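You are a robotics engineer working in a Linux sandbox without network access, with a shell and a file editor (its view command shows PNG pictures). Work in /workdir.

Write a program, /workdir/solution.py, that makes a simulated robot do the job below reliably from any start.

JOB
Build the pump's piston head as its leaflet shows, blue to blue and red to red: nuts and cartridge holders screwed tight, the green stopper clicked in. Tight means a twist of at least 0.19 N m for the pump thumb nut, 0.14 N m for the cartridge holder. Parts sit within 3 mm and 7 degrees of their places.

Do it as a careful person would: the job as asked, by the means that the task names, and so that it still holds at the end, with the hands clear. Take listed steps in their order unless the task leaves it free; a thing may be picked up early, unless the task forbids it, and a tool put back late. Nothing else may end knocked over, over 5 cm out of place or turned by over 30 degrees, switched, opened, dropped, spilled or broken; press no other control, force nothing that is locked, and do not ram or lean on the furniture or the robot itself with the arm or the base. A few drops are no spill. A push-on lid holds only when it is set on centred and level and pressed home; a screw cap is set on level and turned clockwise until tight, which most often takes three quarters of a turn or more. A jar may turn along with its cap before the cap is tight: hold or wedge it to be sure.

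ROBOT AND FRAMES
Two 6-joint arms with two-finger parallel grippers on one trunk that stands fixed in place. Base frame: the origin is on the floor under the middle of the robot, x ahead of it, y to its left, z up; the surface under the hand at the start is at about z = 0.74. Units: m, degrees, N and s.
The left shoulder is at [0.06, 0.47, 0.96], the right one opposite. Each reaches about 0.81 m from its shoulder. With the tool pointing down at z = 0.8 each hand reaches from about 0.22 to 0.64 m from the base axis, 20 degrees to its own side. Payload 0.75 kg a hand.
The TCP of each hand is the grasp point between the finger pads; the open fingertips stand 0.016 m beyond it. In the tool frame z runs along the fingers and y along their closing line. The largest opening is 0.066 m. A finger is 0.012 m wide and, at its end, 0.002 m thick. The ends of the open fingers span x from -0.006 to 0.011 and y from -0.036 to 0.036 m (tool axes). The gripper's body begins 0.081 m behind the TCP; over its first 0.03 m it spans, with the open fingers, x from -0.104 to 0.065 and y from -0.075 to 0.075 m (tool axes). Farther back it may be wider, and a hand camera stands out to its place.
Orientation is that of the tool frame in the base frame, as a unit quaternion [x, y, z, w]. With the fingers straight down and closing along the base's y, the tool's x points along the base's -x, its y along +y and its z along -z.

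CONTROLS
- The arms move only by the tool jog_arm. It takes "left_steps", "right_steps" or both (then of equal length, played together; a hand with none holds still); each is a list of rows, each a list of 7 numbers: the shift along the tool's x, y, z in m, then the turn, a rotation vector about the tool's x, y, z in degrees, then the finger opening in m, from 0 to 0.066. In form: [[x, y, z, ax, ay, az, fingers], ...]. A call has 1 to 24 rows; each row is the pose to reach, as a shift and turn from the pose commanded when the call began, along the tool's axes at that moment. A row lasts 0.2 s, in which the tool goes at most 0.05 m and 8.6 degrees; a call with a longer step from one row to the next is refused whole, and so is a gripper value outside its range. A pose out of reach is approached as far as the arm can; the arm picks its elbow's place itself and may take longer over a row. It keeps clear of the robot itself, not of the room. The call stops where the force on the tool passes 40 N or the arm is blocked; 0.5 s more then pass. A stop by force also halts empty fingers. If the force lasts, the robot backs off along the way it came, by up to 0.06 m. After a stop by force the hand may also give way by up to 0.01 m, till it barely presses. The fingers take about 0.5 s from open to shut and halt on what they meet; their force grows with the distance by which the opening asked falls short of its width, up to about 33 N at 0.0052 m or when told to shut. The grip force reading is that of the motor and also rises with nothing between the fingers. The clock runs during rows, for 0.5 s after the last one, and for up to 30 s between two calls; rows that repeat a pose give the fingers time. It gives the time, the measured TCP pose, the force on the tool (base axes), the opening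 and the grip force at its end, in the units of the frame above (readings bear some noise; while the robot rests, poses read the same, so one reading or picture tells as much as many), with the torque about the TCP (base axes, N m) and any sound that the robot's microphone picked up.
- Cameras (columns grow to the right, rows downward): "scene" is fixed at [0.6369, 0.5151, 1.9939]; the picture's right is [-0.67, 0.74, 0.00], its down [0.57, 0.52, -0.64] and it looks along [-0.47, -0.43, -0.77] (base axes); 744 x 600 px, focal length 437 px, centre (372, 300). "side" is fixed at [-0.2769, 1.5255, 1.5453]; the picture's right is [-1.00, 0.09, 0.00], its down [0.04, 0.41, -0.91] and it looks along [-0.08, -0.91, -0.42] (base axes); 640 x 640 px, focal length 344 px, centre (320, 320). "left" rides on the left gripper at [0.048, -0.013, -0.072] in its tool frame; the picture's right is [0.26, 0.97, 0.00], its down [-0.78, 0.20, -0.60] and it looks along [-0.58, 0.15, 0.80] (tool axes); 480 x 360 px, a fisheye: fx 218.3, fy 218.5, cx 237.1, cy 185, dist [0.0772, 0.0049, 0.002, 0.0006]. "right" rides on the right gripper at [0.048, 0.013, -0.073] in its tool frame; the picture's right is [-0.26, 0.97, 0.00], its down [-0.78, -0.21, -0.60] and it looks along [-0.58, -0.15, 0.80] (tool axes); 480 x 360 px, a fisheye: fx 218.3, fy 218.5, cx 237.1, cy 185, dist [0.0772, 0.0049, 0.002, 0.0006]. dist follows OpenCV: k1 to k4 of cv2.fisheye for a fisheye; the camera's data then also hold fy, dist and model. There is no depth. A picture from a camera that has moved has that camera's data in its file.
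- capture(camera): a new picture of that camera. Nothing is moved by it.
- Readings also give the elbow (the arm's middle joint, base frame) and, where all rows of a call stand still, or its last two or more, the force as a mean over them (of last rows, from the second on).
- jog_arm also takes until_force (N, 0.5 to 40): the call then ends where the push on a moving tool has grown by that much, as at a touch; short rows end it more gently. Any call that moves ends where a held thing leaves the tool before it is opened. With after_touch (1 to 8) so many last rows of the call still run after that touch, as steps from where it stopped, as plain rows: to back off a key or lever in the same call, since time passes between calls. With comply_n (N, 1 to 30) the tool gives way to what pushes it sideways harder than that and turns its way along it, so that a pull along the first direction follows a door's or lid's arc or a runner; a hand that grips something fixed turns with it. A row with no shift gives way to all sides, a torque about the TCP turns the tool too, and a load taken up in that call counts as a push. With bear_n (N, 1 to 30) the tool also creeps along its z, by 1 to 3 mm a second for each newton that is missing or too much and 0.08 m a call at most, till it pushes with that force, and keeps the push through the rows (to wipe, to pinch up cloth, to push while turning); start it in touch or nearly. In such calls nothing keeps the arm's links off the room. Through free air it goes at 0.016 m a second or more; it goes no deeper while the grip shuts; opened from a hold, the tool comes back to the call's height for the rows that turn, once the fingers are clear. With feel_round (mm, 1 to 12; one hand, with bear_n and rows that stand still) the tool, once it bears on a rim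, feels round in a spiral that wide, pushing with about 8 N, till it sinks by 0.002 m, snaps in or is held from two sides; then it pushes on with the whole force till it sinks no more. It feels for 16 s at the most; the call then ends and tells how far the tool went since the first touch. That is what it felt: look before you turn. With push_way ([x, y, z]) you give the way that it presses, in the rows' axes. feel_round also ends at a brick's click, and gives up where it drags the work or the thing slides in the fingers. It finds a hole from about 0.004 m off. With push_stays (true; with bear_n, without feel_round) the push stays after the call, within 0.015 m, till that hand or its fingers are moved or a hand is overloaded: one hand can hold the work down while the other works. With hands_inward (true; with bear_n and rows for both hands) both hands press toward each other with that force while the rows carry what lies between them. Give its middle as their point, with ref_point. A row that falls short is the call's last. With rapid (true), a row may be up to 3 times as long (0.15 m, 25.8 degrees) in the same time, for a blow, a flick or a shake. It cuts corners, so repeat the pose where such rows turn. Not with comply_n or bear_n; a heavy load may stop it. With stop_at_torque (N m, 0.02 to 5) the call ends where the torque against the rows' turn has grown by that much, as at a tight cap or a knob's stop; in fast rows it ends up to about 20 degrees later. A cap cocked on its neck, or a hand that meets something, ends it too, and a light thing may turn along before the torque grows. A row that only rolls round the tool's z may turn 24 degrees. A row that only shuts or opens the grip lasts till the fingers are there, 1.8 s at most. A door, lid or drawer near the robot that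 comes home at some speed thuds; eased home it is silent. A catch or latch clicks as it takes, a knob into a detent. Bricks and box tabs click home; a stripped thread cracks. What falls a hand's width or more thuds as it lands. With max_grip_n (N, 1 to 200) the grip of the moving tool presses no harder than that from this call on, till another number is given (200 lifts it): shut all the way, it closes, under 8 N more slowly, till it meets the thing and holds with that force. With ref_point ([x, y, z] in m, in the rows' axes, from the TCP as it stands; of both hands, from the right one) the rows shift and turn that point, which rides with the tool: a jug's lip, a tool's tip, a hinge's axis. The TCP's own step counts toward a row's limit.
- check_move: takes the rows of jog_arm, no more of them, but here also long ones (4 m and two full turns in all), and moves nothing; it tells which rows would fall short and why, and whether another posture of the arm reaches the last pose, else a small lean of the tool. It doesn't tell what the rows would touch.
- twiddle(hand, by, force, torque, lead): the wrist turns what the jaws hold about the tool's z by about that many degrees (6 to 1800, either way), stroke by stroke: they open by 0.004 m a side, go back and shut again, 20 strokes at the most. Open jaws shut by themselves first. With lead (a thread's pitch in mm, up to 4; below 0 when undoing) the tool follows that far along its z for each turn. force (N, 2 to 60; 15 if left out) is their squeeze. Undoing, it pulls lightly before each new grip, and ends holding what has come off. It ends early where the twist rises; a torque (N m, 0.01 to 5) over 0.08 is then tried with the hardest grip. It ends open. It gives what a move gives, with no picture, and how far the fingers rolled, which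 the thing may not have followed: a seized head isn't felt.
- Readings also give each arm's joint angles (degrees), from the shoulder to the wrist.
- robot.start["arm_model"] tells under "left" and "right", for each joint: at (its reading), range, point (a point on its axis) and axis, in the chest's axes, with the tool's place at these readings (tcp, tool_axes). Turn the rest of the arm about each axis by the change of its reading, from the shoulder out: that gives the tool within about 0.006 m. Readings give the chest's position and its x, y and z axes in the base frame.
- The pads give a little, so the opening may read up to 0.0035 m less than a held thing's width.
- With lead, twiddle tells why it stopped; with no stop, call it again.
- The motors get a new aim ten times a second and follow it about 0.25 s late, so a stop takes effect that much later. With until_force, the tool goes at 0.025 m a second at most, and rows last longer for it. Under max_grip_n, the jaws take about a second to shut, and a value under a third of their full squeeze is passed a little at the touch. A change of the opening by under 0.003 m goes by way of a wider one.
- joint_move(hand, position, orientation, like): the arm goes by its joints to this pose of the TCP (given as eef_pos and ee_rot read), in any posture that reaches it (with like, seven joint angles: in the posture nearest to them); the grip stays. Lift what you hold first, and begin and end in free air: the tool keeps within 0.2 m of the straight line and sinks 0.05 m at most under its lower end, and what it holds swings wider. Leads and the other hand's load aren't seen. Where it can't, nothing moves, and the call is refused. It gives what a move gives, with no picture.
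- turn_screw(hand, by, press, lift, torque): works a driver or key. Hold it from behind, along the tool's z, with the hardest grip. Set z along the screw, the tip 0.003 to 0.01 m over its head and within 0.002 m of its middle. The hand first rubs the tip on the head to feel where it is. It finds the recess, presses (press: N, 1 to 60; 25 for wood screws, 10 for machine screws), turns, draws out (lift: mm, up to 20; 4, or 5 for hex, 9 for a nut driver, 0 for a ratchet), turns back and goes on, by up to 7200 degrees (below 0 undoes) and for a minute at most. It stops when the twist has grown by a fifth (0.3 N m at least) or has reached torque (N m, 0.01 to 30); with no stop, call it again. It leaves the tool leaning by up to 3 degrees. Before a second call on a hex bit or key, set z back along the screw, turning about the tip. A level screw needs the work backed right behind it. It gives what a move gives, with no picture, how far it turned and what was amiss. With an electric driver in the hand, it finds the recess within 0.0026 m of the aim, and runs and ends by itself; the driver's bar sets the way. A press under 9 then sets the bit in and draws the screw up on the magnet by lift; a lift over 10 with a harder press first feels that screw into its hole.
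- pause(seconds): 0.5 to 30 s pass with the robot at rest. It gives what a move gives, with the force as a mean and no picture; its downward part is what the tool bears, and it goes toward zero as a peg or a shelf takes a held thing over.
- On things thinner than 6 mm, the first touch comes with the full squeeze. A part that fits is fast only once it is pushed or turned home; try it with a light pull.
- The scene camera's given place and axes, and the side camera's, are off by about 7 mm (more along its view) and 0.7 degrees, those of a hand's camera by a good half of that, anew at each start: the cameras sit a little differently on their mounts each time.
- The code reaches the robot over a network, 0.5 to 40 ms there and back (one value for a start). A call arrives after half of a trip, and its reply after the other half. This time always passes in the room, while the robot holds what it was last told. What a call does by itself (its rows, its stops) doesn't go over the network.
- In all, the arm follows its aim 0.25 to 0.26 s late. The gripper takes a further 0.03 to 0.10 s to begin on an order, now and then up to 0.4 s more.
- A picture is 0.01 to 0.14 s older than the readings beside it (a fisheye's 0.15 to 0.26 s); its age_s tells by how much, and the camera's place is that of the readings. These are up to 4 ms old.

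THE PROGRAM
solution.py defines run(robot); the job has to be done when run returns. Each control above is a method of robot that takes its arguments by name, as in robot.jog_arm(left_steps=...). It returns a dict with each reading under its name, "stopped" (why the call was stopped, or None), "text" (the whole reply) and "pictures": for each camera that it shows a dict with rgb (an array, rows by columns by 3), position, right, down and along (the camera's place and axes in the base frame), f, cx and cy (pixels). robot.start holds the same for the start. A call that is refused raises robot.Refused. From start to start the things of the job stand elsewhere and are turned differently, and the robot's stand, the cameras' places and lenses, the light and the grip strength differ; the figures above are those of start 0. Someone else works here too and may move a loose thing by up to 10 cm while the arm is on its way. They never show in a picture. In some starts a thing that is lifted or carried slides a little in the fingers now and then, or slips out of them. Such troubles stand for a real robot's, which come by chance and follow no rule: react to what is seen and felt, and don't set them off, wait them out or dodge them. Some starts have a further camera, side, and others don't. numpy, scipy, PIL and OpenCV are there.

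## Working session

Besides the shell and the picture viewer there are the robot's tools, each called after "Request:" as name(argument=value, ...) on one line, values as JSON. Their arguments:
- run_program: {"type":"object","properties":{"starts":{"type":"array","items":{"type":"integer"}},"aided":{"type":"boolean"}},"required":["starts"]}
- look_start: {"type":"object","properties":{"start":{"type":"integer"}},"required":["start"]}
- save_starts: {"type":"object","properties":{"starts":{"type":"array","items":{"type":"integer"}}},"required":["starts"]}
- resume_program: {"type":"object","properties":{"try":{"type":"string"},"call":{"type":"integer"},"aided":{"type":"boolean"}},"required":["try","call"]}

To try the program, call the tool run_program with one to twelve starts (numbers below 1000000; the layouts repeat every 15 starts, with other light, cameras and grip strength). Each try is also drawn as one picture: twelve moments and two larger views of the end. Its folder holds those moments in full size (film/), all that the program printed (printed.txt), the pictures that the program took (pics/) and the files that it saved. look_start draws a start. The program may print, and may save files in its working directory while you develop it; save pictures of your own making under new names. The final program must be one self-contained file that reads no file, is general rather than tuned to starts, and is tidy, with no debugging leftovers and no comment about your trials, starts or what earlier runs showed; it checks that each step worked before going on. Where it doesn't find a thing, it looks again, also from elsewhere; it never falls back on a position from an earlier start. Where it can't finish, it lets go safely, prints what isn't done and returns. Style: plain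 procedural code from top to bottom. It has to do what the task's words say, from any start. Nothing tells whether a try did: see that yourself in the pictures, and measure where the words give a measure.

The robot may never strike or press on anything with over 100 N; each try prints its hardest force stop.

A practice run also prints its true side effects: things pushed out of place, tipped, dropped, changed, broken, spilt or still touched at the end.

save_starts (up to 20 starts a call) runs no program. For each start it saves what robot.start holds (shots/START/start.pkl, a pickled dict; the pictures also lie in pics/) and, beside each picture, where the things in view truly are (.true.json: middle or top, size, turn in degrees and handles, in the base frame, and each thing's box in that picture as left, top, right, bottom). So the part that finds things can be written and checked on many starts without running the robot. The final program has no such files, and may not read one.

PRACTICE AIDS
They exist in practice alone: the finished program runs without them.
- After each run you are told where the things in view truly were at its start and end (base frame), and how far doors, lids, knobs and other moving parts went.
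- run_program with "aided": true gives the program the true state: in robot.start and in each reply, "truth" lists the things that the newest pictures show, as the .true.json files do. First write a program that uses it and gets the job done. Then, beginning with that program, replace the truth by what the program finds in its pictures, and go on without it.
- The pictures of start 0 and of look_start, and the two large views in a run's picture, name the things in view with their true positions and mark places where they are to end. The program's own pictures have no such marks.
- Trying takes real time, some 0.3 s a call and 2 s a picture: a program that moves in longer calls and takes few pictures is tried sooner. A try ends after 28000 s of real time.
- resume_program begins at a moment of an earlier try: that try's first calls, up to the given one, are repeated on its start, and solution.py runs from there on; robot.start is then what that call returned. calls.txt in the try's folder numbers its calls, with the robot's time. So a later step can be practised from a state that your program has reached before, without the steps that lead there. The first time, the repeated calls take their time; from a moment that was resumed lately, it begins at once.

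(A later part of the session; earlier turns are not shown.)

Request:
run_program(starts=[79,82,87,99,90,92,93,95,96,100,103,104])

```text
start 79: the program ran to its end; ended at 1181 s after 649 calls; force stops 0; side effects: none; picture: runs/024_start79/film.png
truly, at the start (base frame, m): pump piston middle [0.44, 0.3, 0.78], turned -90.0 degrees; guide bush middle [0.326, 0.002, 0.752], turned 173.0 degrees; wash seal middle [0.388, 0.331, 0.75], turned -169.0 degrees; piston seal middle [0.43, 0.137, 0.75], turned 106.0 degrees; pump piston middle [0.44, 0.25, 0.78], turned -90.0 degrees; guide bush middle [0.267, 0.152, 0.746], turned 169.0 degrees; wash seal middle [0.317, 0.088, 0.75], turned 130.0 degrees; piston seal middle [0.399, 0.382, 0.744], turned -60.0 degrees; wash housing middle [0.575, 0.19, 0.761], turned 85.0 degrees; pump head middle [0.54, -0.225, 0.767], turned -90.0 degrees; inlet check cartridge middle [0.358, 0.048, 0.762], turned 104.0 degrees; outlet check cartridge middle [0.417, -0.019, 0.762], turned -177.0 degrees; pump thumb nut middle [0.266, -0.024, 0.748], turned -27.0 degrees; cartridge holder middle [0.262, 0.072, 0.759], turned -10.0 degrees; pump thumb nut middle [0.595, 0.066, 0.754], turned 68.0 degrees; cartridge holder middle [0.342, -0.328, 0.765], turned 76.0 degrees
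truly, at the end (base frame, m): wash housing middle [0.505, 0.0, 0.811], turned 90.0 degrees; pump head middle [0.506, 0.0, 0.847], turned -90.0 degrees; pump thumb nut middle [0.506, 0.063, 0.868], turned 40.0 degrees; cartridge holder middle [0.506, 0.025, 0.879], turned 55.0 degrees; pump thumb nut middle [0.505, -0.063, 0.868], turned 74.0 degrees; cartridge holder middle [0.506, -0.025, 0.879], turned -5.0 degrees; purge stopper middle [0.506, 0.0, 0.882], turned 169.0 degrees
Looking again, as the piston seal is not where it was expected.
Looking again, as the stopper is not where it was expected.
The piston head is built.

start 82: the program ran to its end; ended at 1088 s after 553 calls; force stops 0; side effects: none; picture: runs/024_start82/film.png
truly, at the start (base frame, m): pump piston middle [0.44, 0.3, 0.78], turned -90.0 degrees; guide bush middle [0.335, 0.198, 0.752], turned -161.0 degrees; wash seal middle [0.485, 0.291, 0.75], turned -125.0 degrees; piston seal middle [0.275, -0.125, 0.744], turned 62.0 degrees; pump piston middle [0.44, 0.25, 0.78], turned -90.0 degrees; guide bush middle [0.384, 0.264, 0.752], turned 158.0 degrees; wash seal middle [0.48, 0.16, 0.75], turned 163.0 degrees; piston seal middle [0.326, 0.299, 0.75], turned -83.0 degrees; wash housing middle [0.555, 0.198, 0.761], turned 94.0 degrees; pump head middle [0.512, -0.189, 0.767], turned 113.0 degrees; inlet check cartridge middle [0.384, -0.104, 0.762], turned 170.0 degrees; outlet check cartridge middle [0.281, -0.07, 0.756], turned 121.0 degrees; pump thumb nut middle [0.284, -0.227, 0.751], turned -3.0 degrees; cartridge holder middle [0.313, -0.02, 0.765], turned -113.0 degrees; pump thumb nut middle [0.285, 0.126, 0.75], turned -75.0 degrees; cartridge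 holder middle [0.366, -0.047, 0.765], turned -21.0 degrees
truly, at the end (base frame, m): pump piston middle [0.505, -0.026, 0.808], turned -68.0 degrees; pump piston middle [0.505, 0.024, 0.808], turned -117.0 degrees; wash housing middle [0.505, -0.001, 0.811], turned 90.0 degrees; pump head middle [0.505, -0.001, 0.847], turned -90.0 degrees; outlet check cartridge middle [0.505, -0.026, 0.866], turned 76.0 degrees; pump thumb nut middle [0.505, -0.064, 0.868], turned -173.0 degrees; cartridge holder middle [0.505, -0.026, 0.879], turned -108.0 degrees; pump thumb nut middle [0.505, 0.062, 0.868], turned 37.0 degrees; cartridge holder middle [0.505, 0.024, 0.879], turned -6.0 degrees; purge stopper middle [0.505, -0.001, 0.882], turned -27.0 degrees
The piston head is built.

start 87: the program ran to its end; ended at 1068 s after 563 calls; force stops 0; side effects: none; picture: runs/024_start87/film.png
truly, at the start (base frame, m): pump piston middle [0.44, 0.3, 0.78], turned -90.0 degrees; guide bush middle [0.267, 0.168, 0.746], turned 165.0 degrees; wash seal middle [0.596, 0.155, 0.75], turned -65.0 degrees; piston seal middle [0.428, 0.125, 0.75], turned 179.0 degrees; pump piston middle [0.44, 0.25, 0.78], turned -90.0 degrees; guide bush middle [0.261, 0.283, 0.746], turned -21.0 degrees; wash seal middle [0.263, 0.04, 0.744], turned -81.0 degrees; piston seal middle [0.314, 0.232, 0.75], turned 75.0 degrees; wash housing middle [0.524, 0.194, 0.761], turned 75.0 degrees; pump head middle [0.54, -0.225, 0.767], turned -90.0 degrees; inlet check cartridge middle [0.271, -0.149, 0.756], turned 174.0 degrees; outlet check cartridge middle [0.47, -0.288, 0.762], turned 138.0 degrees; pump thumb nut middle [0.317, -0.011, 0.754], turned 123.0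 degrees; cartridge holder middle [0.335, -0.11, 0.765], turned 2.0 degrees; pump thumb nut middle [0.329, 0.173, 0.754], turned -98.0 degrees; cartridge holder middle [0.359, -0.327, 0.765], turned -99.0 degrees
truly, at the end (base frame, m): wash housing middle [0.505, 0.0, 0.811], turned 90.0 degrees; pump head middle [0.505, -0.001, 0.847], turned -90.0 degrees; outlet check cartridge middle [0.505, -0.025, 0.866], turned -162.0 degrees; pump thumb nut middle [0.505, 0.062, 0.868], turned 57.0 degrees; cartridge holder middle [0.505, 0.024, 0.879], turned 17.0 degrees; pump thumb nut middle [0.505, -0.064, 0.868], turned -175.0 degrees; cartridge holder middle [0.505, -0.026, 0.879], turned -4.0 degrees; purge stopper middle [0.505, -0.001, 0.882], turned -20.0 degrees
The piston head is built.

start 99: the program ran to its end; ended at 1160 s after 641 calls; force stops 0; side effects: none; picture: runs/024_start99/film.png
truly, at the start (base frame, m): pump piston middle [0.44, 0.25, 0.78], turned -90.0 degrees; guide bush middle [0.324, -0.042, 0.752], turned -18.0 degrees; wash seal middle [0.505, 0.221, 0.75], turned 79.0 degrees; piston seal middle [0.349, 0.164, 0.75], turned 83.0 degrees; pump piston middle [0.44, 0.2, 0.78], turned -90.0 degrees; guide bush middle [0.418, -0.171, 0.752], turned 93.0 degrees; wash seal middle [0.31, 0.275, 0.75], turned 117.0 degrees; piston seal middle [0.425, -0.027, 0.75], turned 105.0 degrees; wash housing middle [0.521, 0.101, 0.761], turned -1.0 degrees; pump head middle [0.54, -0.275, 0.767], turned -90.0 degrees; inlet check cartridge middle [0.264, -0.103, 0.756], turned -6.0 degrees; outlet check cartridge middle [0.463, -0.17, 0.762], turned -179.0 degrees; pump thumb nut middle [0.327, -0.257,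 0.754], turned -18.0 degrees; cartridge holder middle [0.376, -0.094, 0.765], turned -73.0 degrees; pump thumb nut middle [0.375, -0.372, 0.754], turned 165.0 degrees; cartridge holder middle [0.404, -0.215, 0.765], turned -70.0 degrees
truly, at the end (base frame, m): pump piston middle [0.507, -0.073, 0.808], turned -8.0 degrees; pump piston middle [0.507, -0.024, 0.808], turned -146.0 degrees; wash housing middle [0.507, -0.049, 0.811], turned -89.0 degrees; pump head middle [0.507, -0.048, 0.847], turned -89.0 degrees; outlet check cartridge middle [0.507, -0.073, 0.866], turned -145.0 degrees; pump thumb nut middle [0.506, 0.014, 0.868], turned -151.0 degrees; cartridge holder middle [0.506, -0.023, 0.879], turned -66.0 degrees; pump thumb nut middle [0.507, -0.112, 0.868], turned 135.0 degrees; cartridge holder middle [0.507, -0.073, 0.879], turned -64.0 degrees; purge stopper middle [0.507, -0.048, 0.882], turned 166.0 degrees
Looking again, as a move was stopped in row 2 (left hand): the held thing left the tool; the commanded pose is now the measured one.
The piston head is built.

start 90: the program ran to its end; ended at 1035 s after 550 calls; force stops 0; side effects: none; picture: runs/024_start90/film.png
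truly, at the start (base frame, m): pump piston middle [0.44, 0.3, 0.78], turned -90.0 degrees; guide bush middle [0.261, 0.045, 0.746], turned -16.0 degrees; wash seal middle [0.455, 0.216, 0.75], turned 18.0 degrees; piston seal middle [0.394, 0.378, 0.744], turned -123.0 degrees; pump piston middle [0.44, 0.25, 0.78], turned -90.0 degrees; guide bush middle [0.265, -0.129, 0.746], turned -71.0 degrees; wash seal middle [0.488, 0.273, 0.75], turned -80.0 degrees; piston seal middle [0.311, 0.186, 0.75], turned 64.0 degrees; wash housing middle [0.54, 0.225, 0.761], turned -90.0 degrees; pump head middle [0.54, -0.225, 0.767], turned -90.0 degrees; inlet check cartridge middle [0.342, -0.278, 0.762], turned -88.0 degrees; outlet check cartridge middle [0.335, -0.313, 0.762], turned 106.0 degrees; pump thumb nut middle [0.398, 0.227, 0.754], turned -95.0 degrees; cartridge holder middle [0.41, -0.06, 0.765], turned 156.0 degrees; pump thumb nut middle [0.405, -0.296, 0.754], turned 26.0 degrees; cartridge holder middle [0.325, -0.232, 0.765], turned -51.0 degrees
truly, at the end (base frame, m): pump piston middle [0.505, -0.025, 0.808], turned -59.0 degrees; pump piston middle [0.505, 0.024, 0.808], turned -104.0 degrees; wash housing middle [0.505, 0.0, 0.811], turned -90.0 degrees; pump head middle [0.505, 0.0, 0.847], turned -90.0 degrees; outlet check cartridge middle [0.505, -0.025, 0.866], turned 53.0 degrees; pump thumb nut middle [0.505, 0.063, 0.868], turned -163.0 degrees; cartridge holder middle [0.505, 0.025, 0.879], turned 156.0 degrees; pump thumb nut middle [0.505, -0.063, 0.868], turned 26.0 degrees; cartridge holder middle [0.505, -0.025, 0.879], turned -106.0 degrees; purge stopper middle [0.505, 0.0, 0.882], turned 39.0 degrees
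The piston head is built.

start 92: the program ran to its end; ended at 1144 s after 606 calls; force stops 0; side effects: none; picture: runs/024_start92/film.png
truly, at the start (base frame, m): pump piston middle [0.49, 0.4, 0.78], turned -90.0 degrees; guide bush middle [0.401, 0.378, 0.752], turned 53.0 degrees; wash seal middle [0.331, 0.289, 0.744], turned 12.0 degrees; piston seal middle [0.308, 0.008, 0.744], turned 41.0 degrees; pump piston middle [0.49, 0.35, 0.78], turned -90.0 degrees; guide bush middle [0.313, 0.24, 0.746], turned -9.0 degrees; wash seal middle [0.639, 0.346, 0.75], turned -137.0 degrees; piston seal middle [0.313, 0.364, 0.744], turned 170.0 degrees; wash housing middle [0.577, 0.336, 0.761], turned 89.0 degrees; pump head middle [0.582, -0.172, 0.767], turned -137.0 degrees; inlet check cartridge middle [0.499, -0.298, 0.756], turned -47.0 degrees; outlet check cartridge middle [0.474, -0.226, 0.762], turned -146.0 degrees; pump thumb nut middle [0.403, 0.314, 0.754], turned 125.0 degrees; cartridge holder middle [0.409, -0.124, 0.765], turned -15.0 degrees; pump thumb nut middle [0.36, -0.008, 0.754], turned 169.0 degrees; cartridge holder middle [0.416, 0.054, 0.765], turned 149.0 degrees
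truly, at the end (base frame, m): pump piston middle [0.555, 0.075, 0.808], turned -92.0 degrees; pump piston middle [0.555, 0.124, 0.808], turned -155.0 degrees; wash housing middle [0.554, 0.1, 0.811], turned 90.0 degrees; pump head middle [0.554, 0.099, 0.847], turned -91.0 degrees; pump thumb nut middle [0.554, 0.037, 0.868], turned 141.0 degrees; cartridge holder middle [0.554, 0.074, 0.879], turned -18.0 degrees; pump thumb nut middle [0.555, 0.163, 0.868], turned 163.0 degrees; cartridge holder middle [0.554, 0.124, 0.879], turned 164.0 degrees; purge stopper middle [0.554, 0.099, 0.882], turned 104.0 degrees
The piston head is built.

start 93: the program ran to its end; ended at 1272 s after 689 calls; force stops 0; side effects: none; picture: runs/024_start93/film.png
truly, at the start (base frame, m): pump piston middle [0.49, 0.35, 0.78], turned -90.0 degrees; guide bush middle [0.425, 0.178, 0.752], turned -14.0 degrees; wash seal middle [0.307, 0.148, 0.744], turned -7.0 degrees; piston seal middle [0.43, 0.276, 0.75], turned -153.0 degrees; pump piston middle [0.49, 0.3, 0.78], turned -90.0 degrees; guide bush middle [0.381, -0.137, 0.752], turned -91.0 degrees; wash seal middle [0.391, 0.46, 0.744], turned -13.0 degrees; piston seal middle [0.412, 0.119, 0.75], turned 165.0 degrees; wash housing middle [0.528, 0.474, 0.755], turned 5.0 degrees; pump head middle [0.589, -0.144, 0.767], turned -105.0 degrees; inlet check cartridge middle [0.397, -0.204, 0.762], turned -146.0 degrees; outlet check cartridge middle [0.447, 0.097, 0.762], turned 126.0 degrees; pump thumb nut middle [0.31, 0.201, 0.748], turned -10.0 degrees; cartridge holder middle [0.444, -0.106, 0.765], turned 149.0 degrees; pump thumb nut middle [0.617, 0.205, 0.754], turned 95.0 degrees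; cartridge holder middle [0.445, -0.378, 0.759], turned 144.0 degrees
truly, at the end (base frame, m): pump piston middle [0.555, 0.024, 0.808], turned -67.0 degrees; guide bush middle [0.555, 0.074, 0.806], turned -14.0 degrees; wash seal middle [0.555, 0.074, 0.816], turned 31.0 degrees; pump piston middle [0.555, 0.074, 0.808], turned -102.0 degrees; guide bush middle [0.555, 0.024, 0.806], turned -57.0 degrees; piston seal middle [0.555, 0.074, 0.83], turned 167.0 degrees; wash housing middle [0.555, 0.05, 0.811], turned -90.0 degrees; pump head middle [0.555, 0.05, 0.847], turned -90.0 degrees; inlet check cartridge middle [0.555, 0.075, 0.866], turned -34.0 degrees; outlet check cartridge middle [0.555, 0.025, 0.866], turned 102.0 degrees; pump thumb nut middle [0.555, -0.014, 0.868], turned 76.0 degrees; cartridge holder middle [0.554, 0.075, 0.879], turned 170.0 degrees; pump thumb nut middle [0.555, 0.112, 0.868], turned 61.0 degrees; cartridge holder middle [0.555, 0.025, 0.879], turned -81.0 degrees; purge stopper middle [0.555, 0.05, 0.882], turned 133.0 degrees
The piston head is built.

start 95: the program ran to its end; ended at 2179 s after 1262 calls; force stops 1, the hardest at 40 N; side effects: none; picture: runs/024_start95/film.png
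truly, at the start (base frame, m): pump piston middle [0.49, 0.3, 0.78], turned -90.0 degrees; guide bush middle [0.401, 0.128, 0.752], turned 27.0 degrees; wash seal middle [0.426, 0.329, 0.75], turned -80.0 degrees; piston seal middle [0.37, 0.325, 0.75], turned -46.0 degrees; pump piston middle [0.49, 0.25, 0.78], turned -90.0 degrees; guide bush middle [0.323, 0.152, 0.746], turned -3.0 degrees; wash seal middle [0.454, 0.084, 0.75], turned 56.0 degrees; piston seal middle [0.532, 0.26, 0.75], turned 66.0 degrees; wash housing middle [0.59, 0.225, 0.761], turned -90.0 degrees; pump head middle [0.59, -0.225, 0.767], turned -90.0 degrees; inlet check cartridge middle [0.444, 0.011, 0.762], turned 16.0 degrees; outlet check cartridge middle [0.445, -0.094, 0.762], turned 117.0 degrees; pump thumb nut middle [0.328, -0.024, 0.748], turned -82.0 degrees; cartridge holder middle [0.393, -0.053, 0.765], turned -122.0 degrees; pump thumb nut middle [0.437, -0.294, 0.754], turned 42.0 degrees; cartridge holder middle [0.39, -0.103, 0.765], turned -29.0 degrees
truly, at the end (base frame, m): wash housing middle [0.557, 0.001, 0.811], turned -90.0 degrees; pump head middle [0.557, 0.0, 0.847], turned -90.0 degrees; outlet check cartridge middle [0.557, -0.025, 0.866], turned 150.0 degrees; pump thumb nut middle [0.556, 0.063, 0.868], turned -146.0 degrees; cartridge holder middle [0.557, 0.025, 0.879], turned -122.0 degrees; pump thumb nut middle [0.556, -0.063, 0.868], turned -43.0 degrees; cartridge holder middle [0.557, -0.025, 0.879], turned -94.0 degrees; purge stopper middle [0.557, 0.0, 0.882], turned -43.0 degrees
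Looking again, as the pump head does not go in.
Looking again, as the right arm does not follow.
Looking again, as the pump head does not go in.
Looking again, as a move was stopped in row 6 (right hand): the force on the tool passed its limit at 40 N (the readings are from after the stop); the commanded pose is now the measured one.
The piston head is built.

start 96: the program ran to its end; ended at 1463 s after 758 calls; force stops 0; side effects: none; picture: runs/024_start96/film.png
truly, at the start (base frame, m): pump piston middle [0.54, 0.2, 0.78], turned -90.0 degrees; guide bush middle [0.415, 0.04, 0.752], turned 42.0 degrees; wash seal middle [0.546, 0.101, 0.75], turned 148.0 degrees; piston seal middle [0.455, -0.015, 0.75], turned -102.0 degrees; pump piston middle [0.54, 0.15, 0.78], turned -90.0 degrees; guide bush middle [0.521, 0.327, 0.746], turned 159.0 degrees; wash seal middle [0.524, 0.046, 0.75], turned 115.0 degrees; piston seal middle [0.512, -0.102, 0.75], turned -150.0 degrees; wash housing middle [0.64, 0.125, 0.761], turned -90.0 degrees; pump head middle [0.631, -0.31, 0.767], turned -47.0 degrees; inlet check cartridge middle [0.357, -0.036, 0.756], turned 102.0 degrees; outlet check cartridge middle [0.444, -0.183, 0.762], turned -25.0 degrees; pump thumb nut middle [0.429, -0.276, 0.754], turned 153.0 degrees; cartridge holder middle [0.747, -0.365, 0.759], turned 155.0 degrees; pump thumb nut middle [0.413, -0.132, 0.754], turned -113.0 degrees; cartridge holder middle [0.492, -0.301, 0.765], turned 59.0 degrees
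truly, at the end (base frame, m): pump piston middle [0.606, -0.074, 0.808], turned -124.0 degrees; guide bush middle [0.607, -0.074, 0.806], turned 57.0 degrees; wash seal middle [0.607, -0.124, 0.816], turned 91.0 degrees; piston seal middle [0.607, -0.124, 0.83], turned -143.0 degrees; pump piston middle [0.606, -0.124, 0.808], turned -167.0 degrees; guide bush middle [0.607, -0.124, 0.806], turned 62.0 degrees; wash seal middle [0.607, -0.074, 0.816], turned 90.0 degrees; piston seal middle [0.606, -0.074, 0.83], turned -123.0 degrees; wash housing middle [0.606, -0.099, 0.811], turned -90.0 degrees; pump head middle [0.606, -0.099, 0.847], turned -90.0 degrees; inlet check cartridge middle [0.606, -0.074, 0.866], turned 118.0 degrees; outlet check cartridge middle [0.606, -0.125, 0.866], turned 11.0 degrees; pump thumb nut middle [0.606, -0.036, 0.868], turned -130.0 degrees; cartridge holder middle [0.606, -0.074, 0.879], turned 166.0 degrees; pump thumb nut middle [0.606, -0.162, 0.868], turned 119.0 degrees; cartridge holder middle [0.606, -0.124, 0.879], turned 109.0 degrees
Looking again, as the wash seal is not where it was expected.
The piston head is built.

start 100: the program ran to its end; ended at 1603 s after 878 calls; force stops 2, the hardest at 40 N; side effects: none; picture: runs/024_start100/film.png
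truly, at the start (base frame, m): pump piston middle [0.49, 0.3, 0.78], turned -90.0 degrees; guide bush middle [0.365, -0.001, 0.752], turned -118.0 degrees; wash seal middle [0.397, 0.249, 0.75], turned 85.0 degrees; piston seal middle [0.633, 0.397, 0.744], turned 40.0 degrees; pump piston middle [0.49, 0.25, 0.78], turned -90.0 degrees; guide bush middle [0.313, -0.174, 0.746], turned 135.0 degrees; wash seal middle [0.52, 0.176, 0.75], turned 77.0 degrees; piston seal middle [0.412, 0.385, 0.744], turned 109.0 degrees; wash housing middle [0.59, 0.225, 0.761], turned -90.0 degrees; pump head middle [0.59, -0.225, 0.767], turned -90.0 degrees; inlet check cartridge middle [0.358, -0.242, 0.762], turned -29.0 degrees; outlet check cartridge middle [0.717, -0.262, 0.756], turned 17.0 degrees; pump thumb nut middle [0.408, 0.199, 0.754], turned 10.0 degrees; cartridge holder middle [0.382, -0.111, 0.765], turned -70.0 degrees; pump thumb nut middle [0.365, 0.297, 0.754], turned -81.0 degrees; cartridge holder middle [0.464, -0.269, 0.765], turned 135.0 degrees
truly, at the end (base frame, m): pump piston middle [0.555, -0.025, 0.808], turned 174.0 degrees; guide bush middle [0.555, 0.025, 0.806], turned -69.0 degrees; piston seal middle [0.555, 0.025, 0.83], turned -55.0 degrees; pump piston middle [0.555, 0.025, 0.808], turned -146.0 degrees; guide bush middle [0.555, -0.025, 0.806], turned 163.0 degrees; wash seal middle [0.555, 0.025, 0.816], turned -13.0 degrees; wash housing middle [0.554, 0.0, 0.811], turned -90.0 degrees; pump head middle [0.555, 0.0, 0.847], turned -90.0 degrees; inlet check cartridge middle [0.555, 0.025, 0.866], turned -124.0 degrees; outlet check cartridge middle [0.555, -0.025, 0.866], turned 55.0 degrees; pump thumb nut middle [0.555,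 0.063, 0.868], turned -68.0 degrees; cartridge holder middle [0.555, 0.025, 0.879], turned -51.0 degrees; pump thumb nut middle [0.555, -0.063, 0.868], turned -19.0 degrees; cartridge holder middle [0.555, -0.025, 0.879], turned 80.0 degrees; purge stopper middle [0.555, 0.0, 0.882], turned 74.0 degrees
Looking again, as a move was stopped in row 7 (left hand): the force on the tool passed its limit at 40 N (the readings are from after the stop); the commanded pose is now the measured one.
Looking again, as a move was stopped in row 5 (right hand): the force on the tool passed its limit at 40 N (the readings are from after the stop); the commanded pose is now the measured one.
The piston head is built.

start 103: the program ran to its end; ended at 1164 s after 593 calls; force stops 0; side effects: none; picture: runs/024_start103/film.png
truly, at the start (base frame, m): pump piston middle [0.49, 0.25, 0.78], turned -90.0 degrees; guide bush middle [0.387, 0.021, 0.752], turned -151.0 degrees; wash seal middle [0.375, 0.252, 0.75], turned 36.0 degrees; piston seal middle [0.563, 0.282, 0.75], turned -62.0 degrees; pump piston middle [0.49, 0.2, 0.78], turned -90.0 degrees; guide bush middle [0.449, 0.104, 0.752], turned -59.0 degrees; wash seal middle [0.521, 0.359, 0.744], turned -104.0 degrees; piston seal middle [0.361, 0.1, 0.75], turned 71.0 degrees; wash housing middle [0.59, 0.175, 0.761], turned -90.0 degrees; pump head middle [0.59, -0.275, 0.767], turned -90.0 degrees; inlet check cartridge middle [0.418, -0.285, 0.762], turned 104.0 degrees; outlet check cartridge middle [0.43, -0.325, 0.762], turned 106.0 degrees; pump thumb nut middle [0.325, -0.194, 0.748], turned 4.0 degrees; cartridge holder middle [0.378, -0.308, 0.765], turned -76.0 degrees; pump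 thumb nut middle [0.647, -0.201, 0.754], turned 179.0 degrees; cartridge holder middle [0.37, -0.242, 0.765], turned -114.0 degrees
truly, at the end (base frame, m): pump piston middle [0.556, -0.075, 0.808], turned 175.0 degrees; pump piston middle [0.556, -0.025, 0.808], turned -157.0 degrees; wash seal middle [0.556, -0.025, 0.816], turned -100.0 degrees; wash housing middle [0.556, -0.05, 0.811], turned 90.0 degrees; pump head middle [0.556, -0.049, 0.847], turned -90.0 degrees; inlet check cartridge middle [0.557, -0.024, 0.866], turned -146.0 degrees; outlet check cartridge middle [0.556, -0.074, 0.866], turned 168.0 degrees; cartridge holder middle [0.556, -0.074, 0.879], turned -15.0 degrees; pump thumb nut middle [0.556, 0.013, 0.868], turned 159.0 degrees; cartridge holder middle [0.556, -0.024, 0.879], turned -23.0 degrees; purge stopper middle [0.556, -0.049, 0.882], turned 115.0 degrees
The piston head is built.

start 104: the program ran to its end; ended at 1343 s after 709 calls; force stops 0; side effects: none; picture: runs/024_start104/film.png
truly, at the start (base frame, m): pump piston middle [0.49, 0.35, 0.78], turned -90.0 degrees; guide bush middle [0.412, 0.447, 0.746], turned 44.0 degrees; wash seal middle [0.442, 0.275, 0.75], turned 141.0 degrees; piston seal middle [0.454, 0.047, 0.75], turned -119.0 degrees; pump piston middle [0.49, 0.3, 0.78], turned -90.0 degrees; guide bush middle [0.362, 0.223, 0.752], turned -153.0 degrees; wash seal middle [0.642, 0.237, 0.75], turned -172.0 degrees; piston seal middle [0.466, -0.07, 0.75], turned 2.0 degrees; wash housing middle [0.59, 0.275, 0.761], turned -90.0 degrees; pump head middle [0.58, -0.146, 0.767], turned 52.0 degrees; inlet check cartridge middle [0.388, -0.091, 0.762], turned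 176.0 degrees; outlet check cartridge middle [0.606, -0.282, 0.762], turned -72.0 degrees; pump thumb nut middle [0.401, 0.178, 0.754], turned -173.0 degrees; cartridge holder middle [0.441, -0.262, 0.765], turned 147.0 degrees; pump thumb nut middle [0.333, -0.028, 0.75], turned -120.0 degrees; cartridge holder middle [0.33, -0.08, 0.759], turned 50.0 degrees
truly, at the end (base frame, m): pump piston middle [0.557, 0.025, 0.808], turned -163.0 degrees; guide bush middle [0.557, 0.075, 0.806], turned -104.0 degrees; pump piston middle [0.556, 0.075, 0.808], turned -103.0 degrees; wash housing middle [0.556, 0.05, 0.811], turned -90.0 degrees; pump head middle [0.556, 0.05, 0.847], turned -90.0 degrees; pump thumb nut middle [0.556, 0.113, 0.868], turned 150.0 degrees; cartridge holder middle [0.556, 0.025, 0.879], turned 78.0 degrees; pump thumb nut middle [0.556, -0.013, 0.868], turned -58.0 degrees; cartridge holder middle [0.556, 0.075, 0.879], turned 70.0 degrees; purge stopper middle [0.556, 0.05, 0.882], turned 63.0 degrees
Looking again, as the wash seal is not where it was expected.
The piston head is built.
```

```bash
cd /workdir && cp -r src src_024 && wc -l src/* && ls && cat runs/024_start95/log.txt | head -150
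```

```text
  128 src/10_maths.py
   61 src/20_shapes.py
  109 src/22_kit.py
  248 src/30_arms.py
  178 src/40_edges.py
   89 src/45_looking.py
  178 src/50_finding.py
  254 src/60_planning.py
  105 src/70_survey.py
  219 src/80_handling.py
   80 src/85_screwing.py
  107 src/90_job.py
 1756 total
base1.py
build.py
c1.py
c2.py
c3.py
c4.py
c5.py
cams.pkl
cheat.py
d1.py
d2.py
d3.py
data.py
dev.py
dims.json
e1.py
e2.py
e3.py
e4.py
e5.py
e6.py
e7.py
e8.py
e9.py
ed.py
f1.py
f2.py
f3.py
f4.py
f5.py
f6.py
f7.py
fake.py
hooks.py
id1.py
id2.py
id3.py
id4.py
kin0.py
labels
lay.py
lg.sh
m0.py
m1.py
m2.py
m3.py
m4.py
mont.py
off.py
p1.py
p2.py
p3.py
p4.py
p5.py
pics
pk.sh
r.py
runs
s1.py
shots
sn.py
solution.py
src
src_018
src_022
src_023
src_024
start0
t1.py
t2.py
t3.py
t4.py
t5.py
t6.py
t7.py
v
w1.sh
w2.py
x1.py
z1.py
z2.py
z3.py
z4.py
  53.2 STOCK missing [] pump head 0.68 [  35 -225    0    0    0]; wash housing 0.83 [ 36 225   0  -1   0]; stopper 0.63 [  84 -264    0    0    0]; inlet cartridge 0.71 [-111   11    0    0    0]; outlet cartridge 0.66 [-110  -94    0    0    0]; thumb nut 0.80 [-227  -24   -6    0    0]; thumb nut 0.78 [-118 -293    0    0    0]; guide bush 0.73 [-154  128    0    0    0]; guide bush 0.68 [-232  152   -6    0    0]; piston seal 0.73 [-185  325    0    0    0]; piston seal 0.62 [-23 260   0   0   0]; piston 0.53 [-65 300   0   0   0]; piston 0.50 [-65 250   0   0   0]; cartridge holder 0.66 [-165 -103    0    0    0]; cartridge holder 0.62 [-162  -53    0    0    0]; wash seal 0.65 [-101   84    0    0    0]; wash seal 0.61 [-129  329    0    0    0]
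  53.2 STATE 42
  53.2 FIT piston 0.03
  53.2 TAKE piston left cost 2.86 direct True from [-64.95 249.89   0.     0.    -0.  ] lean 40 cant 0 q [ -43.   40.   90.   46.   63. -120.] to [-0. 25.]
  70.6   see v1 cam 0.88/205 fits 0.79/0.67 0.79/0.67 moved [ 0.12  0.52 -0.29 -0.18 -0.02  0.01]
  72.3    glide [ 2.54 -1.54  2.08 -0.42 -0.13  0.08] F [ 1.2 -2.2  3.4] w 22.0
  73.2    steer [ 0.01  0.23 -0.7   0.16  0.68  0.15] F [-6.3  5.9  2.4] w 22.0
  74.6    gripped 26 N [-0.02  0.15 -0.81  0.07  0.71  0.22] F [-4.9  3.8  2.9] w 6.4
  79.7   hold v2 cam 0.76/395 fits 0.68/0.41 0.70/0.42 0.71/0.43 moved [-1.4   0.71  0.91  0.6  -0.75  0.2 ] camjump [ 0.92 -1.27  2.3 ] at [-4.5  24.88 69.62 -0.82 -0.62]
  81.4    glide [-0.76  2.55 -0.53  0.28  0.21  0.14] F [-10.5  10.6   1.1] w 6.4
  81.4   hold v3 cam 0.77/444 fits 0.66/0.40 0.68/0.41 0.68/0.41 moved [-0.03 -0.07  0.12 -0.16 -0.57 -0.07] camjump [-1.57  0.66 -3.55] at [-2.53 28.37 51.47 -0.11 -0.32]
  82.6    steer [-0.32 -0.93 -0.66 -0.68 -0.61 -0.22] F [ 3.7 -4.4  1.5] w 6.4
  83.6    press [-0.13 25.39 49.6  -0.79  0.39] F [-6.5  6.3  4. ] w 6.4
  84.5    press [-0.15 25.29 49.5  -0.79  0.4 ] F [-5.   4.9  3.1] w 6.4
  85.5    press [-0.36 25.45 46.86 -0.67  0.4 ] F [-3.1  4.   2.3] w 6.4
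  86.4    press [-0.2  25.42 44.55 -0.66  0.37] F [-0.1  2.   2.7] w 6.4
  87.6    sink 8 [-0.24 25.32 36.18 -0.51  0.37] F [ 3.2 -2.3  2.7] w 6.4
  88.9    sink 10 [ 0.71 24.41 29.64 -0.94  0.47] F [ 4.1 -4.9  7.6] w 6.4
  89.8    sink 5 [ 1.01 24.28 29.62 -1.15  0.38] F [ 0.5 -2.8  9.2] w 6.4
  90.8    press [ 1.09 24.27 29.79 -1.16  0.59] F [-10.7  11.6   7.3] w 6.4
  91.8    press [ 1.05 24.28 29.71 -1.14  0.61] F [ 0.7 -1.9  8.9] w 6.4
  91.8   WORKED piston calls 9 reached 19.69 of 21.40 q [-47.  55.  52.  30.  50. -61.]
  95.0   SEATED piston v4 cam 0.75/379 fits 0.67/0.41 0.49/0.30 0.45/0.27 0.39/0.17 [-0.24 -0.1  -0.    0.23  0.49  0.  ]
  95.0 STATE 67
  95.0 FIT piston -0.03
  95.0 TAKE piston left cost 2.55 direct True from [-65.1  300.06   0.14   0.01   0.03] lean 40 cant 0 q [ -38.   38.   92.   45.   65. -124.] to [  0. -25.]
  99.1   see v5 cam 0.84/145 fits 0.74/0.61 0.74/0.61 moved [ 0.17  0.62 -0.45  0.01  0.04 -0.01]
 100.8    glide [ 0.15 -0.03  0.6  -0.09 -0.06  0.21] F [ 1.7 -2.7  3. ] w 22.4
 102.1    gripped 26 N [ 0.14  0.17  1.68 -0.01  0.04  0.14] F [-2.8  2.3  4.5] w 7.0
 108.7   hold v6 cam 0.79/397 fits 0.72/0.68 0.77/0.72 0.76/0.71 moved [-0.63  0.47  0.16  0.38  0.83 -0.07] camjump [-0.63 -0.28 -0.95] at [ -1.51 -24.62  67.63   0.95  -0.52]
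 110.4    glide [-1.54 -0.09 -5.24  0.38  0.37 -0.26] F [ 6.  -3.9  2.7] w 7.0
 111.8    glide [ 2.7  -0.81  2.    0.27 -0.25  0.21] F [ 5.7 -6.8 -4.5] w 7.0
 111.8   hold v7 cam 0.79/359 fits 0.70/0.65 0.70/0.65 0.70/0.65 moved [ 0.15  0.1   0.02  0.11 -0.32  0.19] camjump [-0.18 -0.23 -0.31] at [  2.9  -25.7   61.12  -0.5   -0.38]
 112.8    steer [-0.63  0.99 -3.59  1.29  0.49  0.03] F [-7.   6.8  0.9] w 7.0
 113.8    press [ -0.11 -24.83  47.06   0.31  -1.22] F [-1.2  2.1  3.2] w 7.0
 114.8    press [ -0.49 -24.66  43.83   0.34  -1.48] F [-5.3  6.3  2.2] w 7.0
 115.9    sink 8 [ -0.3  -24.86  36.74   0.09  -1.7 ] F [ 3.1 -3.6  4.4] w 7.0
 117.2    sink 10 [  0.04 -25.16  28.28  -0.    -1.87] F [-1.6  2.3  5.9] w 7.0
 117.2   WORKED piston calls 4 reached 21.12 of 21.40 q [-45.  57.  48.   8.  39. -18.]
 120.5   SEATED piston v8 cam 0.78/383 fits 0.71/0.71 0.53/0.51 0.42/0.35 [-0.18  0.19  0.42 -0.2  -0.42  0.  ]
 120.5 STATE 86
 120.5 FIT guide bush 0.03
 120.5 TAKE guide bush right cost 3.16 direct True from [-153.83  127.92   -0.29    0.01    0.  ] lean 40 cant 0 q [61. 60. 57. -1. 23.  1.] to [-0. 25.]
 132.9   see v9 cam 0.67/162 fits 0.69/0.43 0.69/0.43 moved [-0.97 -0.45  0.3   0.21 -0.08  0.01]
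 134.8    glide [ 1.11 -2.59 -0.47 -0.17  0.17 -0.27] F [-4.  -7.5  3.9] w 38.0
 135.7    steer [-0.95  0.95  0.69  0.81  0.4   0.27] F [-0.7 -0.1  2.8] w 38.0
 137.1    gripped 26 N [-0.54  1.18  0.72  0.97  0.26  0.25] F [1.3 3.1 4.3] w 22.3
 141.0   hold v10 cam 0.79/292 fits 0.79/0.68 0.80/0.69 0.79/0.69 moved [-0.12 -0.25  0.28  0.18 -0.98 -0.18] camjump [ 1.07  0.01 -0.57] at [  0.34  21.53 114.32  -0.77   0.07]
 142.7    glide [-0.   -0.68 -2.05 -0.05  0.25  0.27] F [-11.2 -10.7   0. ] w 22.3
 142.7   hold v11 cam 0.79/252 fits 0.81/0.72 0.81/0.72 0.81/0.72 moved [-0.08  0.04  0.02  0.05  0.14  0.07] camjump [-0.23 -0.45  0.39] at [ -0.33  23.9  100.37   0.42   0.13]
 143.7    steer [-0.23  0.08  0.6   0.41  0.59 -0.05] F [-3.3 -3.1  1.9] w 22.3
 144.7    press [-0.09 23.23 88.67  0.78  0.39] F [-7.8 -8.1  1.7] w 22.3
 145.8    sink 8 [-1.13 22.78 80.19  0.8   0.48] F [-1.6 -2.   2.3] w 22.3
 147.0    sink 5 [-1.3  22.56 74.79  0.91  0.58] F [1.8 2.6 3.2] w 21.5
 147.0   WORKED guide bush calls 3 reached 21.21 of 18.00 q [45. 55. 52. -3. 34. 10.]
 150.3   SEATED guide bush v12 cam 0.79/305 fits 0.72/0.72 0.71/0.70 0.52/0.52 0.27/0.22 0.35/0.26 0.34/0.25 0.19/0.13 0.23/0.14 0.21/0.13 0.20/0.12 0.34/0.14 [-0.    0.06  0.59 -0.1  -0.36  0.  ]
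 150.3 STATE 106
 150.3 FIT guide bush -0.03
 150.3 TAKE guide bush left cost 4.00 direct True from [-231.84  151.61   -6.37    0.01   -0.  ] lean 40 cant 0 q [ -69.   39.  105.   50.   56. -136.] to [  0. -25.]
 159.2   see v13 cam 0.68/155 fits 0.73/0.73 0.73/0.73 moved [-1.85  0.7   0.58  0.07 -0.32 -0.08]
 160.8    glide [-0.05 -2.22  1.2  -0.23 -0.07  0.  ] F [-2.4  5.9  4.3] w 37.9
 161.8    steer [ 0.43 -1.62 -0.12 -0.08 -0.26 -0.01] F [0.  1.5 1.8] w 37.9
 162.7    steer [-0.47  1.51 -0.68  0.83  0.    0.15] F [-1.9  6.6  3.5] w 37.9
 164.1    gripped 26 N [-0.34  1.37 -0.67  0.86 -0.04  0.09] F [-2.3  5.5  4.4] w 21.4
 169.4   hold v14 cam 0.83/397 fits 0.67/0.63 0.69/0.64 0.68/0.64 moved [-1.11  0.65  0.49  0.12  0.54 -0.06] camjump [-0.07  0.31 -0.26] at [ -0.19 -22.4  115.54   0.55  -0.34]
 171.1    glide [-0.76  0.36 -1.19  0.34 -0.03 -0.21] F [ 3.3 -2.4  3.9] w 21.4
 171.1   hold v15 cam 0.82/406 fits 0.69/0.65 0.69/0.65 0.69/0.65 moved [ 0.04  0.04  0.04 -0.16 -0.09 -0.06] camjump [ 0.06  0.09 -0.09] at [ -0.65 -24.46 100.78  -0.14  -0.21]
 172.2    steer [-0.52  1.76 -3.06  0.49  0.05  0.09] F [-10.3  11.4   0.9] w 21.4
 173.2    press [ -0.05 -23.84  90.77   0.01  -0.39] F [-2.4  3.6  2.4] w 21.4
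 174.3    sink 8 [ -0.93 -23.12  80.37   0.39  -0.74] F [-2.6  3.3  2.1] w 21.4
 175.4    sink 5 [ -1.77 -22.88  72.92   0.67  -1.01] F [-4.4  2.6  2.6] w 21.4
 175.4   WORKED guide bush calls 3 reached 23.08 of 18.00 q [-44.  56.  51.   3.  36. -10.]
 178.7   SEATED guide bush v16 cam 0.82/424 fits 0.67/0.63 0.67/0.63 0.24/0.20 0.24/0.18 0.21/0.15 0.17/0.10 0.19/0.12 0.15/0.09 0.38/0.17 [ 0.06  0.04  0.1   0.57 -0.77 -0.  ]
 178.7 STATE 126
 178.7 FIT wash seal 0.03
 178.7 TAKE wash seal right cost 4.09 direct True from [-101.01   83.69   -0.04    0.01    0.01] lean 40 cant 0 q [ 51.  60.  59.  28.  26. -41.] to [-0. 25.]
 190.5   see v17 cam 0.70/167 fits 0.68/0.55 0.68/0.55 moved [-0.8   0.05 -0.08  0.1  -0.07  0.01]
 192.2    glide [ 0.46 -0.7  -0.55  0.03 -0.02  0.12] F [-8.3 -8.8  4. ] w 34.6
 193.5    gripped 26 N [ 1.66 -0.53  1.15  0.14 -0.19 -0.14] F [-6.3 -7.5  3.8] w 17.8
 197.1   hold v18 cam 0.83/325 fits 0.27/0.26 0.76/0.62 0.76/0.62 moved [0.17 1.06 3.09 3.8  1.79 2.06] camjump [-0.19 -0.48  0.48] at [ -0.03  24.54 118.84   1.75  -3.52]
 198.4   hold v19 cam 0.82/314 fits 0.78/0.55 0.78/0.55 0.78/0.55 moved [-0.01 -0.05  0.05  0.13 -0.03  0.05] camjump [ 0.12 -0.4   0.18] at [ -0.11  24.56 116.54  -0.2   -0.15]
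 200.0    glide [-1.69 -0.31 -4.02 -0.72  0.33  0.32] F [-6.7 -8.   1.7] w 17.8
 201.4    glide [ 0.15 -0.42 -3.28 -0.48 -0.02  0.14] F [10.6 10.5 -3.7] w 17.8
 201.4   hold v20 cam 0.83/261 fits 0.72/0.51 0.73/0.52 0.73/0.52 moved [-0.2  -0.14  0.09 -0.01  0.08  0.03] camjump [-0.08 -0.27 -0.03] at [ -0.13  24.13 101.78  -0.19   0.49]
 202.5    steer [-0.07  1.38  2.16  0.24  0.02  0.02] F [-1.9 -2.4  2.7] w 17.8
 203.4    steer [-0.12 -0.3  -1.49 -0.52 -0.02  0.05] F [-8.4 -8.5  1.7] w 17.8
 204.4    press [ 0.03 25.27 95.21 -0.13  0.51] F [-7.4 -9.1  3.7] w 17.8
 205.3    press [ 0.33 25.53 95.2  -0.07  0.58] F [-4.2 -4.4  5.3] w 17.8
 206.3    press [ 0.53 25.75 95.21 -0.13  0.51] F [2.3 0.8 6.8] w 17.8
 207.6    glide [-0.71 -1.36 -4.27 -0.58  0.45  0.04] F [ 3.   2.8 -4.7] w 17.8
 209.2    glide [-0.76 -1.81 -4.71 -0.72  0.33  0.07] F [ 2.6  1.3 -4.2] w 17.8
 209.2   hold v21 cam 0.80/248 fits 0.76/0.53 0.76/0.53 0.76/0.53 moved [ 0.08  0.08 -0.03  0.01  0.16  0.07] camjump [ 0.24 -0.37 -0.11] at [-0.46 22.85 99.62  0.48  0.83]
 210.2    steer [ 0.39  0.26 -1.79 -0.16  0.33  0.12] F [-10.6 -11.8   1.9] w 17.8
 211.2    press [ 0.27 26.34 96.82  0.65 -0.1 ] F [-5.8 -6.8  4.9] w 17.8
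 212.1    press [ 0.39 26.3  96.78  0.94  0.19] F [-11.2 -10.3   3.4] w 17.8
 213.5    glide [-1.09  0.46  0.47 -0.05  0.26 -0.02] F [14.  13.7 -1.8] w 17.8
 213.5   hold v22 cam 0.80/254 fits 0.74/0.51 0.74/0.52 0.74/0.52 moved [-0.11 -0.05  0.04 -0.02 -0.06 -0.04] camjump [-0.06 -0.    0.14] at [ -2.27  24.56 103.44   0.17   0.13]
 214.5    steer [ 0.4   0.74 -1.51 -0.21 -0.23  0.09] F [-10.1 -11.5   1. ] w 17.8
 215.5    press [-0.48 25.42 94.94 -0.03  0.29] F [1.5 2.4 3.5] w 17.8
 216.4    press [-1.83 22.33 88.37  0.4   1.4 ] F [0.3 0.3 2.8] w 17.8
 217.6    sink 9 [-2.49 21.88 80.02  0.3   1.32] F [-7.5 -8.3  2.7] w 17.8
 217.6   WORKED wash seal calls 15 reached 15.98 of 16.00 q [46. 55. 52. -4. 35.  1.]
 220.8   SEATED wash seal v23 cam 0.84/321 fits 0.62/0.54 0.61/0.54 0.25/0.21 0.34/0.26 0.29/0.22 0.16/0.11 0.16/0.10 0.36/0.16 [-0.09  0.18 -0.05 -0.23  0.05 -0.  ]
 220.8 STATE 161
 220.8 FIT wash seal -0.03
 220.8 TAKE wash seal left cost 4.37 direct True from [-129.17  328.97    0.18    0.01   -0.01] lean 40 cant 0 q [ -38.   41.   99.   38.   67. -142.] to [  0. -25.]
 229.6   see v24 cam 0.81/165 fits 0.60/0.60 0.60/0.60 moved [-0.34 -0.72 -0.09  0.24 -0.09  0.  ]
 231.2    glide [ 1.59 -1.88 -1.44 -0.24 -0.23 -0.21] F [-4.8  3.7  3.9] w 34.4
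 232.2    steer [ 2.06 -1.52 -0.31 -0.1  -0.37 -0.2 ] F [-0.7  0.4  2.2] w 34.4
 233.2    steer [-0.69  0.4  -0.26  0.39  0.17  0.24] F [-2.3  1.3  2.2] w 34.4
 234.5    gripped 25 N [-0.8   0.54 -0.36  0.5   0.33  0.12] F [-3.1  1.7  1.9] w 17.8
 242.4   hold v25 cam 0.83/407 fits 0.66/0.64 0.65/0.63 0.65/0.63 moved [-0.28  0.55  0.71 -0.25 -0.98  0.13] camjump [ 0.06 -0.02 -0.02] at [ -3.36 -25.15 114.38  -0.91  -0.01]
 244.1    glide [ 0.09  2.22 -3.11  0.24  0.38  0.22] F [-14.9  13.6   0.6] w 17.8
 244.1   hold v26 cam 0.83/432 fits 0.66/0.63 0.65/0.63 0.65/0.62 moved [-0.05 -0.16  0.01 -0.02 -0.07  0.04] camjump [0.09 0.02 0.12] at [  0.09 -22.9   99.04   0.28  -0.23]
 245.2    steer [-0.13  2.22 -2.32  0.39  0.37  0.16] F [-7.5  8.4  2. ] w 17.8
 246.1    press [ -0.18 -25.41  94.34   0.37   0.26] F [ 1.2 -0.6  3.5] w 17.8
 247.3    press [  0.43 -24.89  93.92   0.4    0.38] F [-0.9  0.6  1.1] w 17.8
 248.2    press [ -1.17 -22.47  82.47   1.18  -0.5 ] F [-12.1  11.7   1.9] w 17.8
 249.4    sink 5 [ -1.72 -22.51  76.13   1.4   -0.69] F [-6.8  5.5  2.4] w 17.8
 249.4   WORKED wash seal calls 4 reached 19.87 of 16.00 q [-44.  56.  49.  -1.  39.  -7.]
 252.7   SEATED wash seal v27 cam 0.82/430 fits 0.52/0.52 0.53/0.53 0.30/0.23 0.30/0.23 0.19/0.12 0.24/0.15 0.26/0.15 0.28/0.11 [-0.04 -0.14 -0.05  0.68 -0.04  0.  ]
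 252.7 STATE 183
 252.7 FIT wash housing 0.00
 252.7 TAKE wash housing left cost 11.06 direct True from [ 35.53 225.05   0.29  -0.64   0.18] lean 55 cant 0 q [ -8.  59.  66. -64.  65. 118.] to [0. 0.]
 257.4   see v28 cam 0.69/223 fits 0.87/0.83 0.87/0.83 moved [-0.63 -0.63 -0.95 -0.03  0.26  0.14]
 259.1    glide [-0.04  1.83  0.38  0.25 -0.18 -0.2 ] F [-13.2   2.2   3.9] w 65.8
 260.0    steer [-1.35  0.55 -1.68 -0.37 -0.19 -0.36] F [-9.8 -0.6  3.6] w 65.8
 261.4    gripped 26 N [-1.09  0.51 -1.6  -0.63  0.06 -0.23] F [-12.7   0.2   4.9] w 49.7
 268.5    unlocated 0.00 0.00
 268.5   hold v29 cam 0.00/0 fits 0.03/0.02 0.03/0.02 0.03/0.02 moved [-0.19 -0.02 -0.01 -0.04  0.89 -0.83] camjump [ 0.  0. -0.] at [  1.55   1.62 144.72   0.41  -0.95]
 273.1    glide [ 1.6   1.07  0.02  0.46 -0.5  -0.26] F [ 19.3 -10.1  -5.7] w 49.7
 273.1    unlocated 0.00 0.00
 273.1   hold v30 cam 0.00/0 fits 0.04/0.03 0.05/0.03 0.04/0.03 moved [ 0.02 -0.1  -0.05 -0.29 -0.1   0.11] camjump [0. 0. 0.] at [  1.77   1.09 132.99  -0.6   -0.17]
 274.2    steer [-0.51  0.33 -3.26  0.2   0.72  0.04] F [-18.4   9.8  -2.8] w 49.7
 275.1    press [  0.35  -0.06 123.95   0.37   0.04] F [1.3 2.1 1. ] w 49.7
 276.1    press [  0.03   0.64 119.76   0.62  -0.37] F [-4.5  1.1  0.6] w 49.7
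 277.2    sink 8 [ -0.16   0.56 112.17   0.31  -0.47] F [ 1.7 -1.2  1.8] w 49.7
 278.6    sink 11 [  0.09   0.7  104.61  -0.48  -0.32] F [ 3.3 -2.3  1.4] w 49.7
 280.1    sink 13 [ 0.17  0.73 92.49 -0.8  -0.32] F [-4.   1.2  0.6] w 49.7
 281.7    sink 18 [-0.05  0.47 77.67 -1.06 -0.32] F [ 1.7 -1.3  0.7] w 49.7
 283.4    sink 22 [ 0.45  0.28 55.52 -1.18 -0.75] F [-18.    9.2   1.4] w 49.7
 284.6    sink 9 [ 0.61 -0.07 52.64 -1.15 -0.81] F [-22.1  15.1   5.7] w 49.7
 285.9    sink 6 [ 0.73 -0.19 52.64 -1.18 -0.8 ] F [-26.2  18.3   6.8] w 49.7
 286.9    press [ 0.09  0.28 50.73 -0.12 -1.3 ] F [-19.4  10.3   3.8] w 49.7
 286.9   WORKED wash housing calls 10 reached 76.27 of 77.60 q [-29.  64.  45. -64.  56.  91.]
 292.1   SEATED wash housing v31 cam 0.75/199 fits 0.94/0.69 0.14/0.12 [ 0.34 -0.03  0.17 -0.    0.2   0.02]
 292.1 STATE 208
 292.1 FIT piston seal 0.03
 292.1 TAKE piston seal left cost 5.76 direct True from [-184.99  325.26    0.1    -0.     -0.  ] lean 40 cant 0 q [ -6.  37. 109. -36.  65. 149.] to [-0. 25.]
 296.5   see v32 cam 0.78/237 fits 0.76/0.76 0.77/0.76 moved [ 0.09  0.39 -0.17 -0.1   0.03 -0.  ]
```

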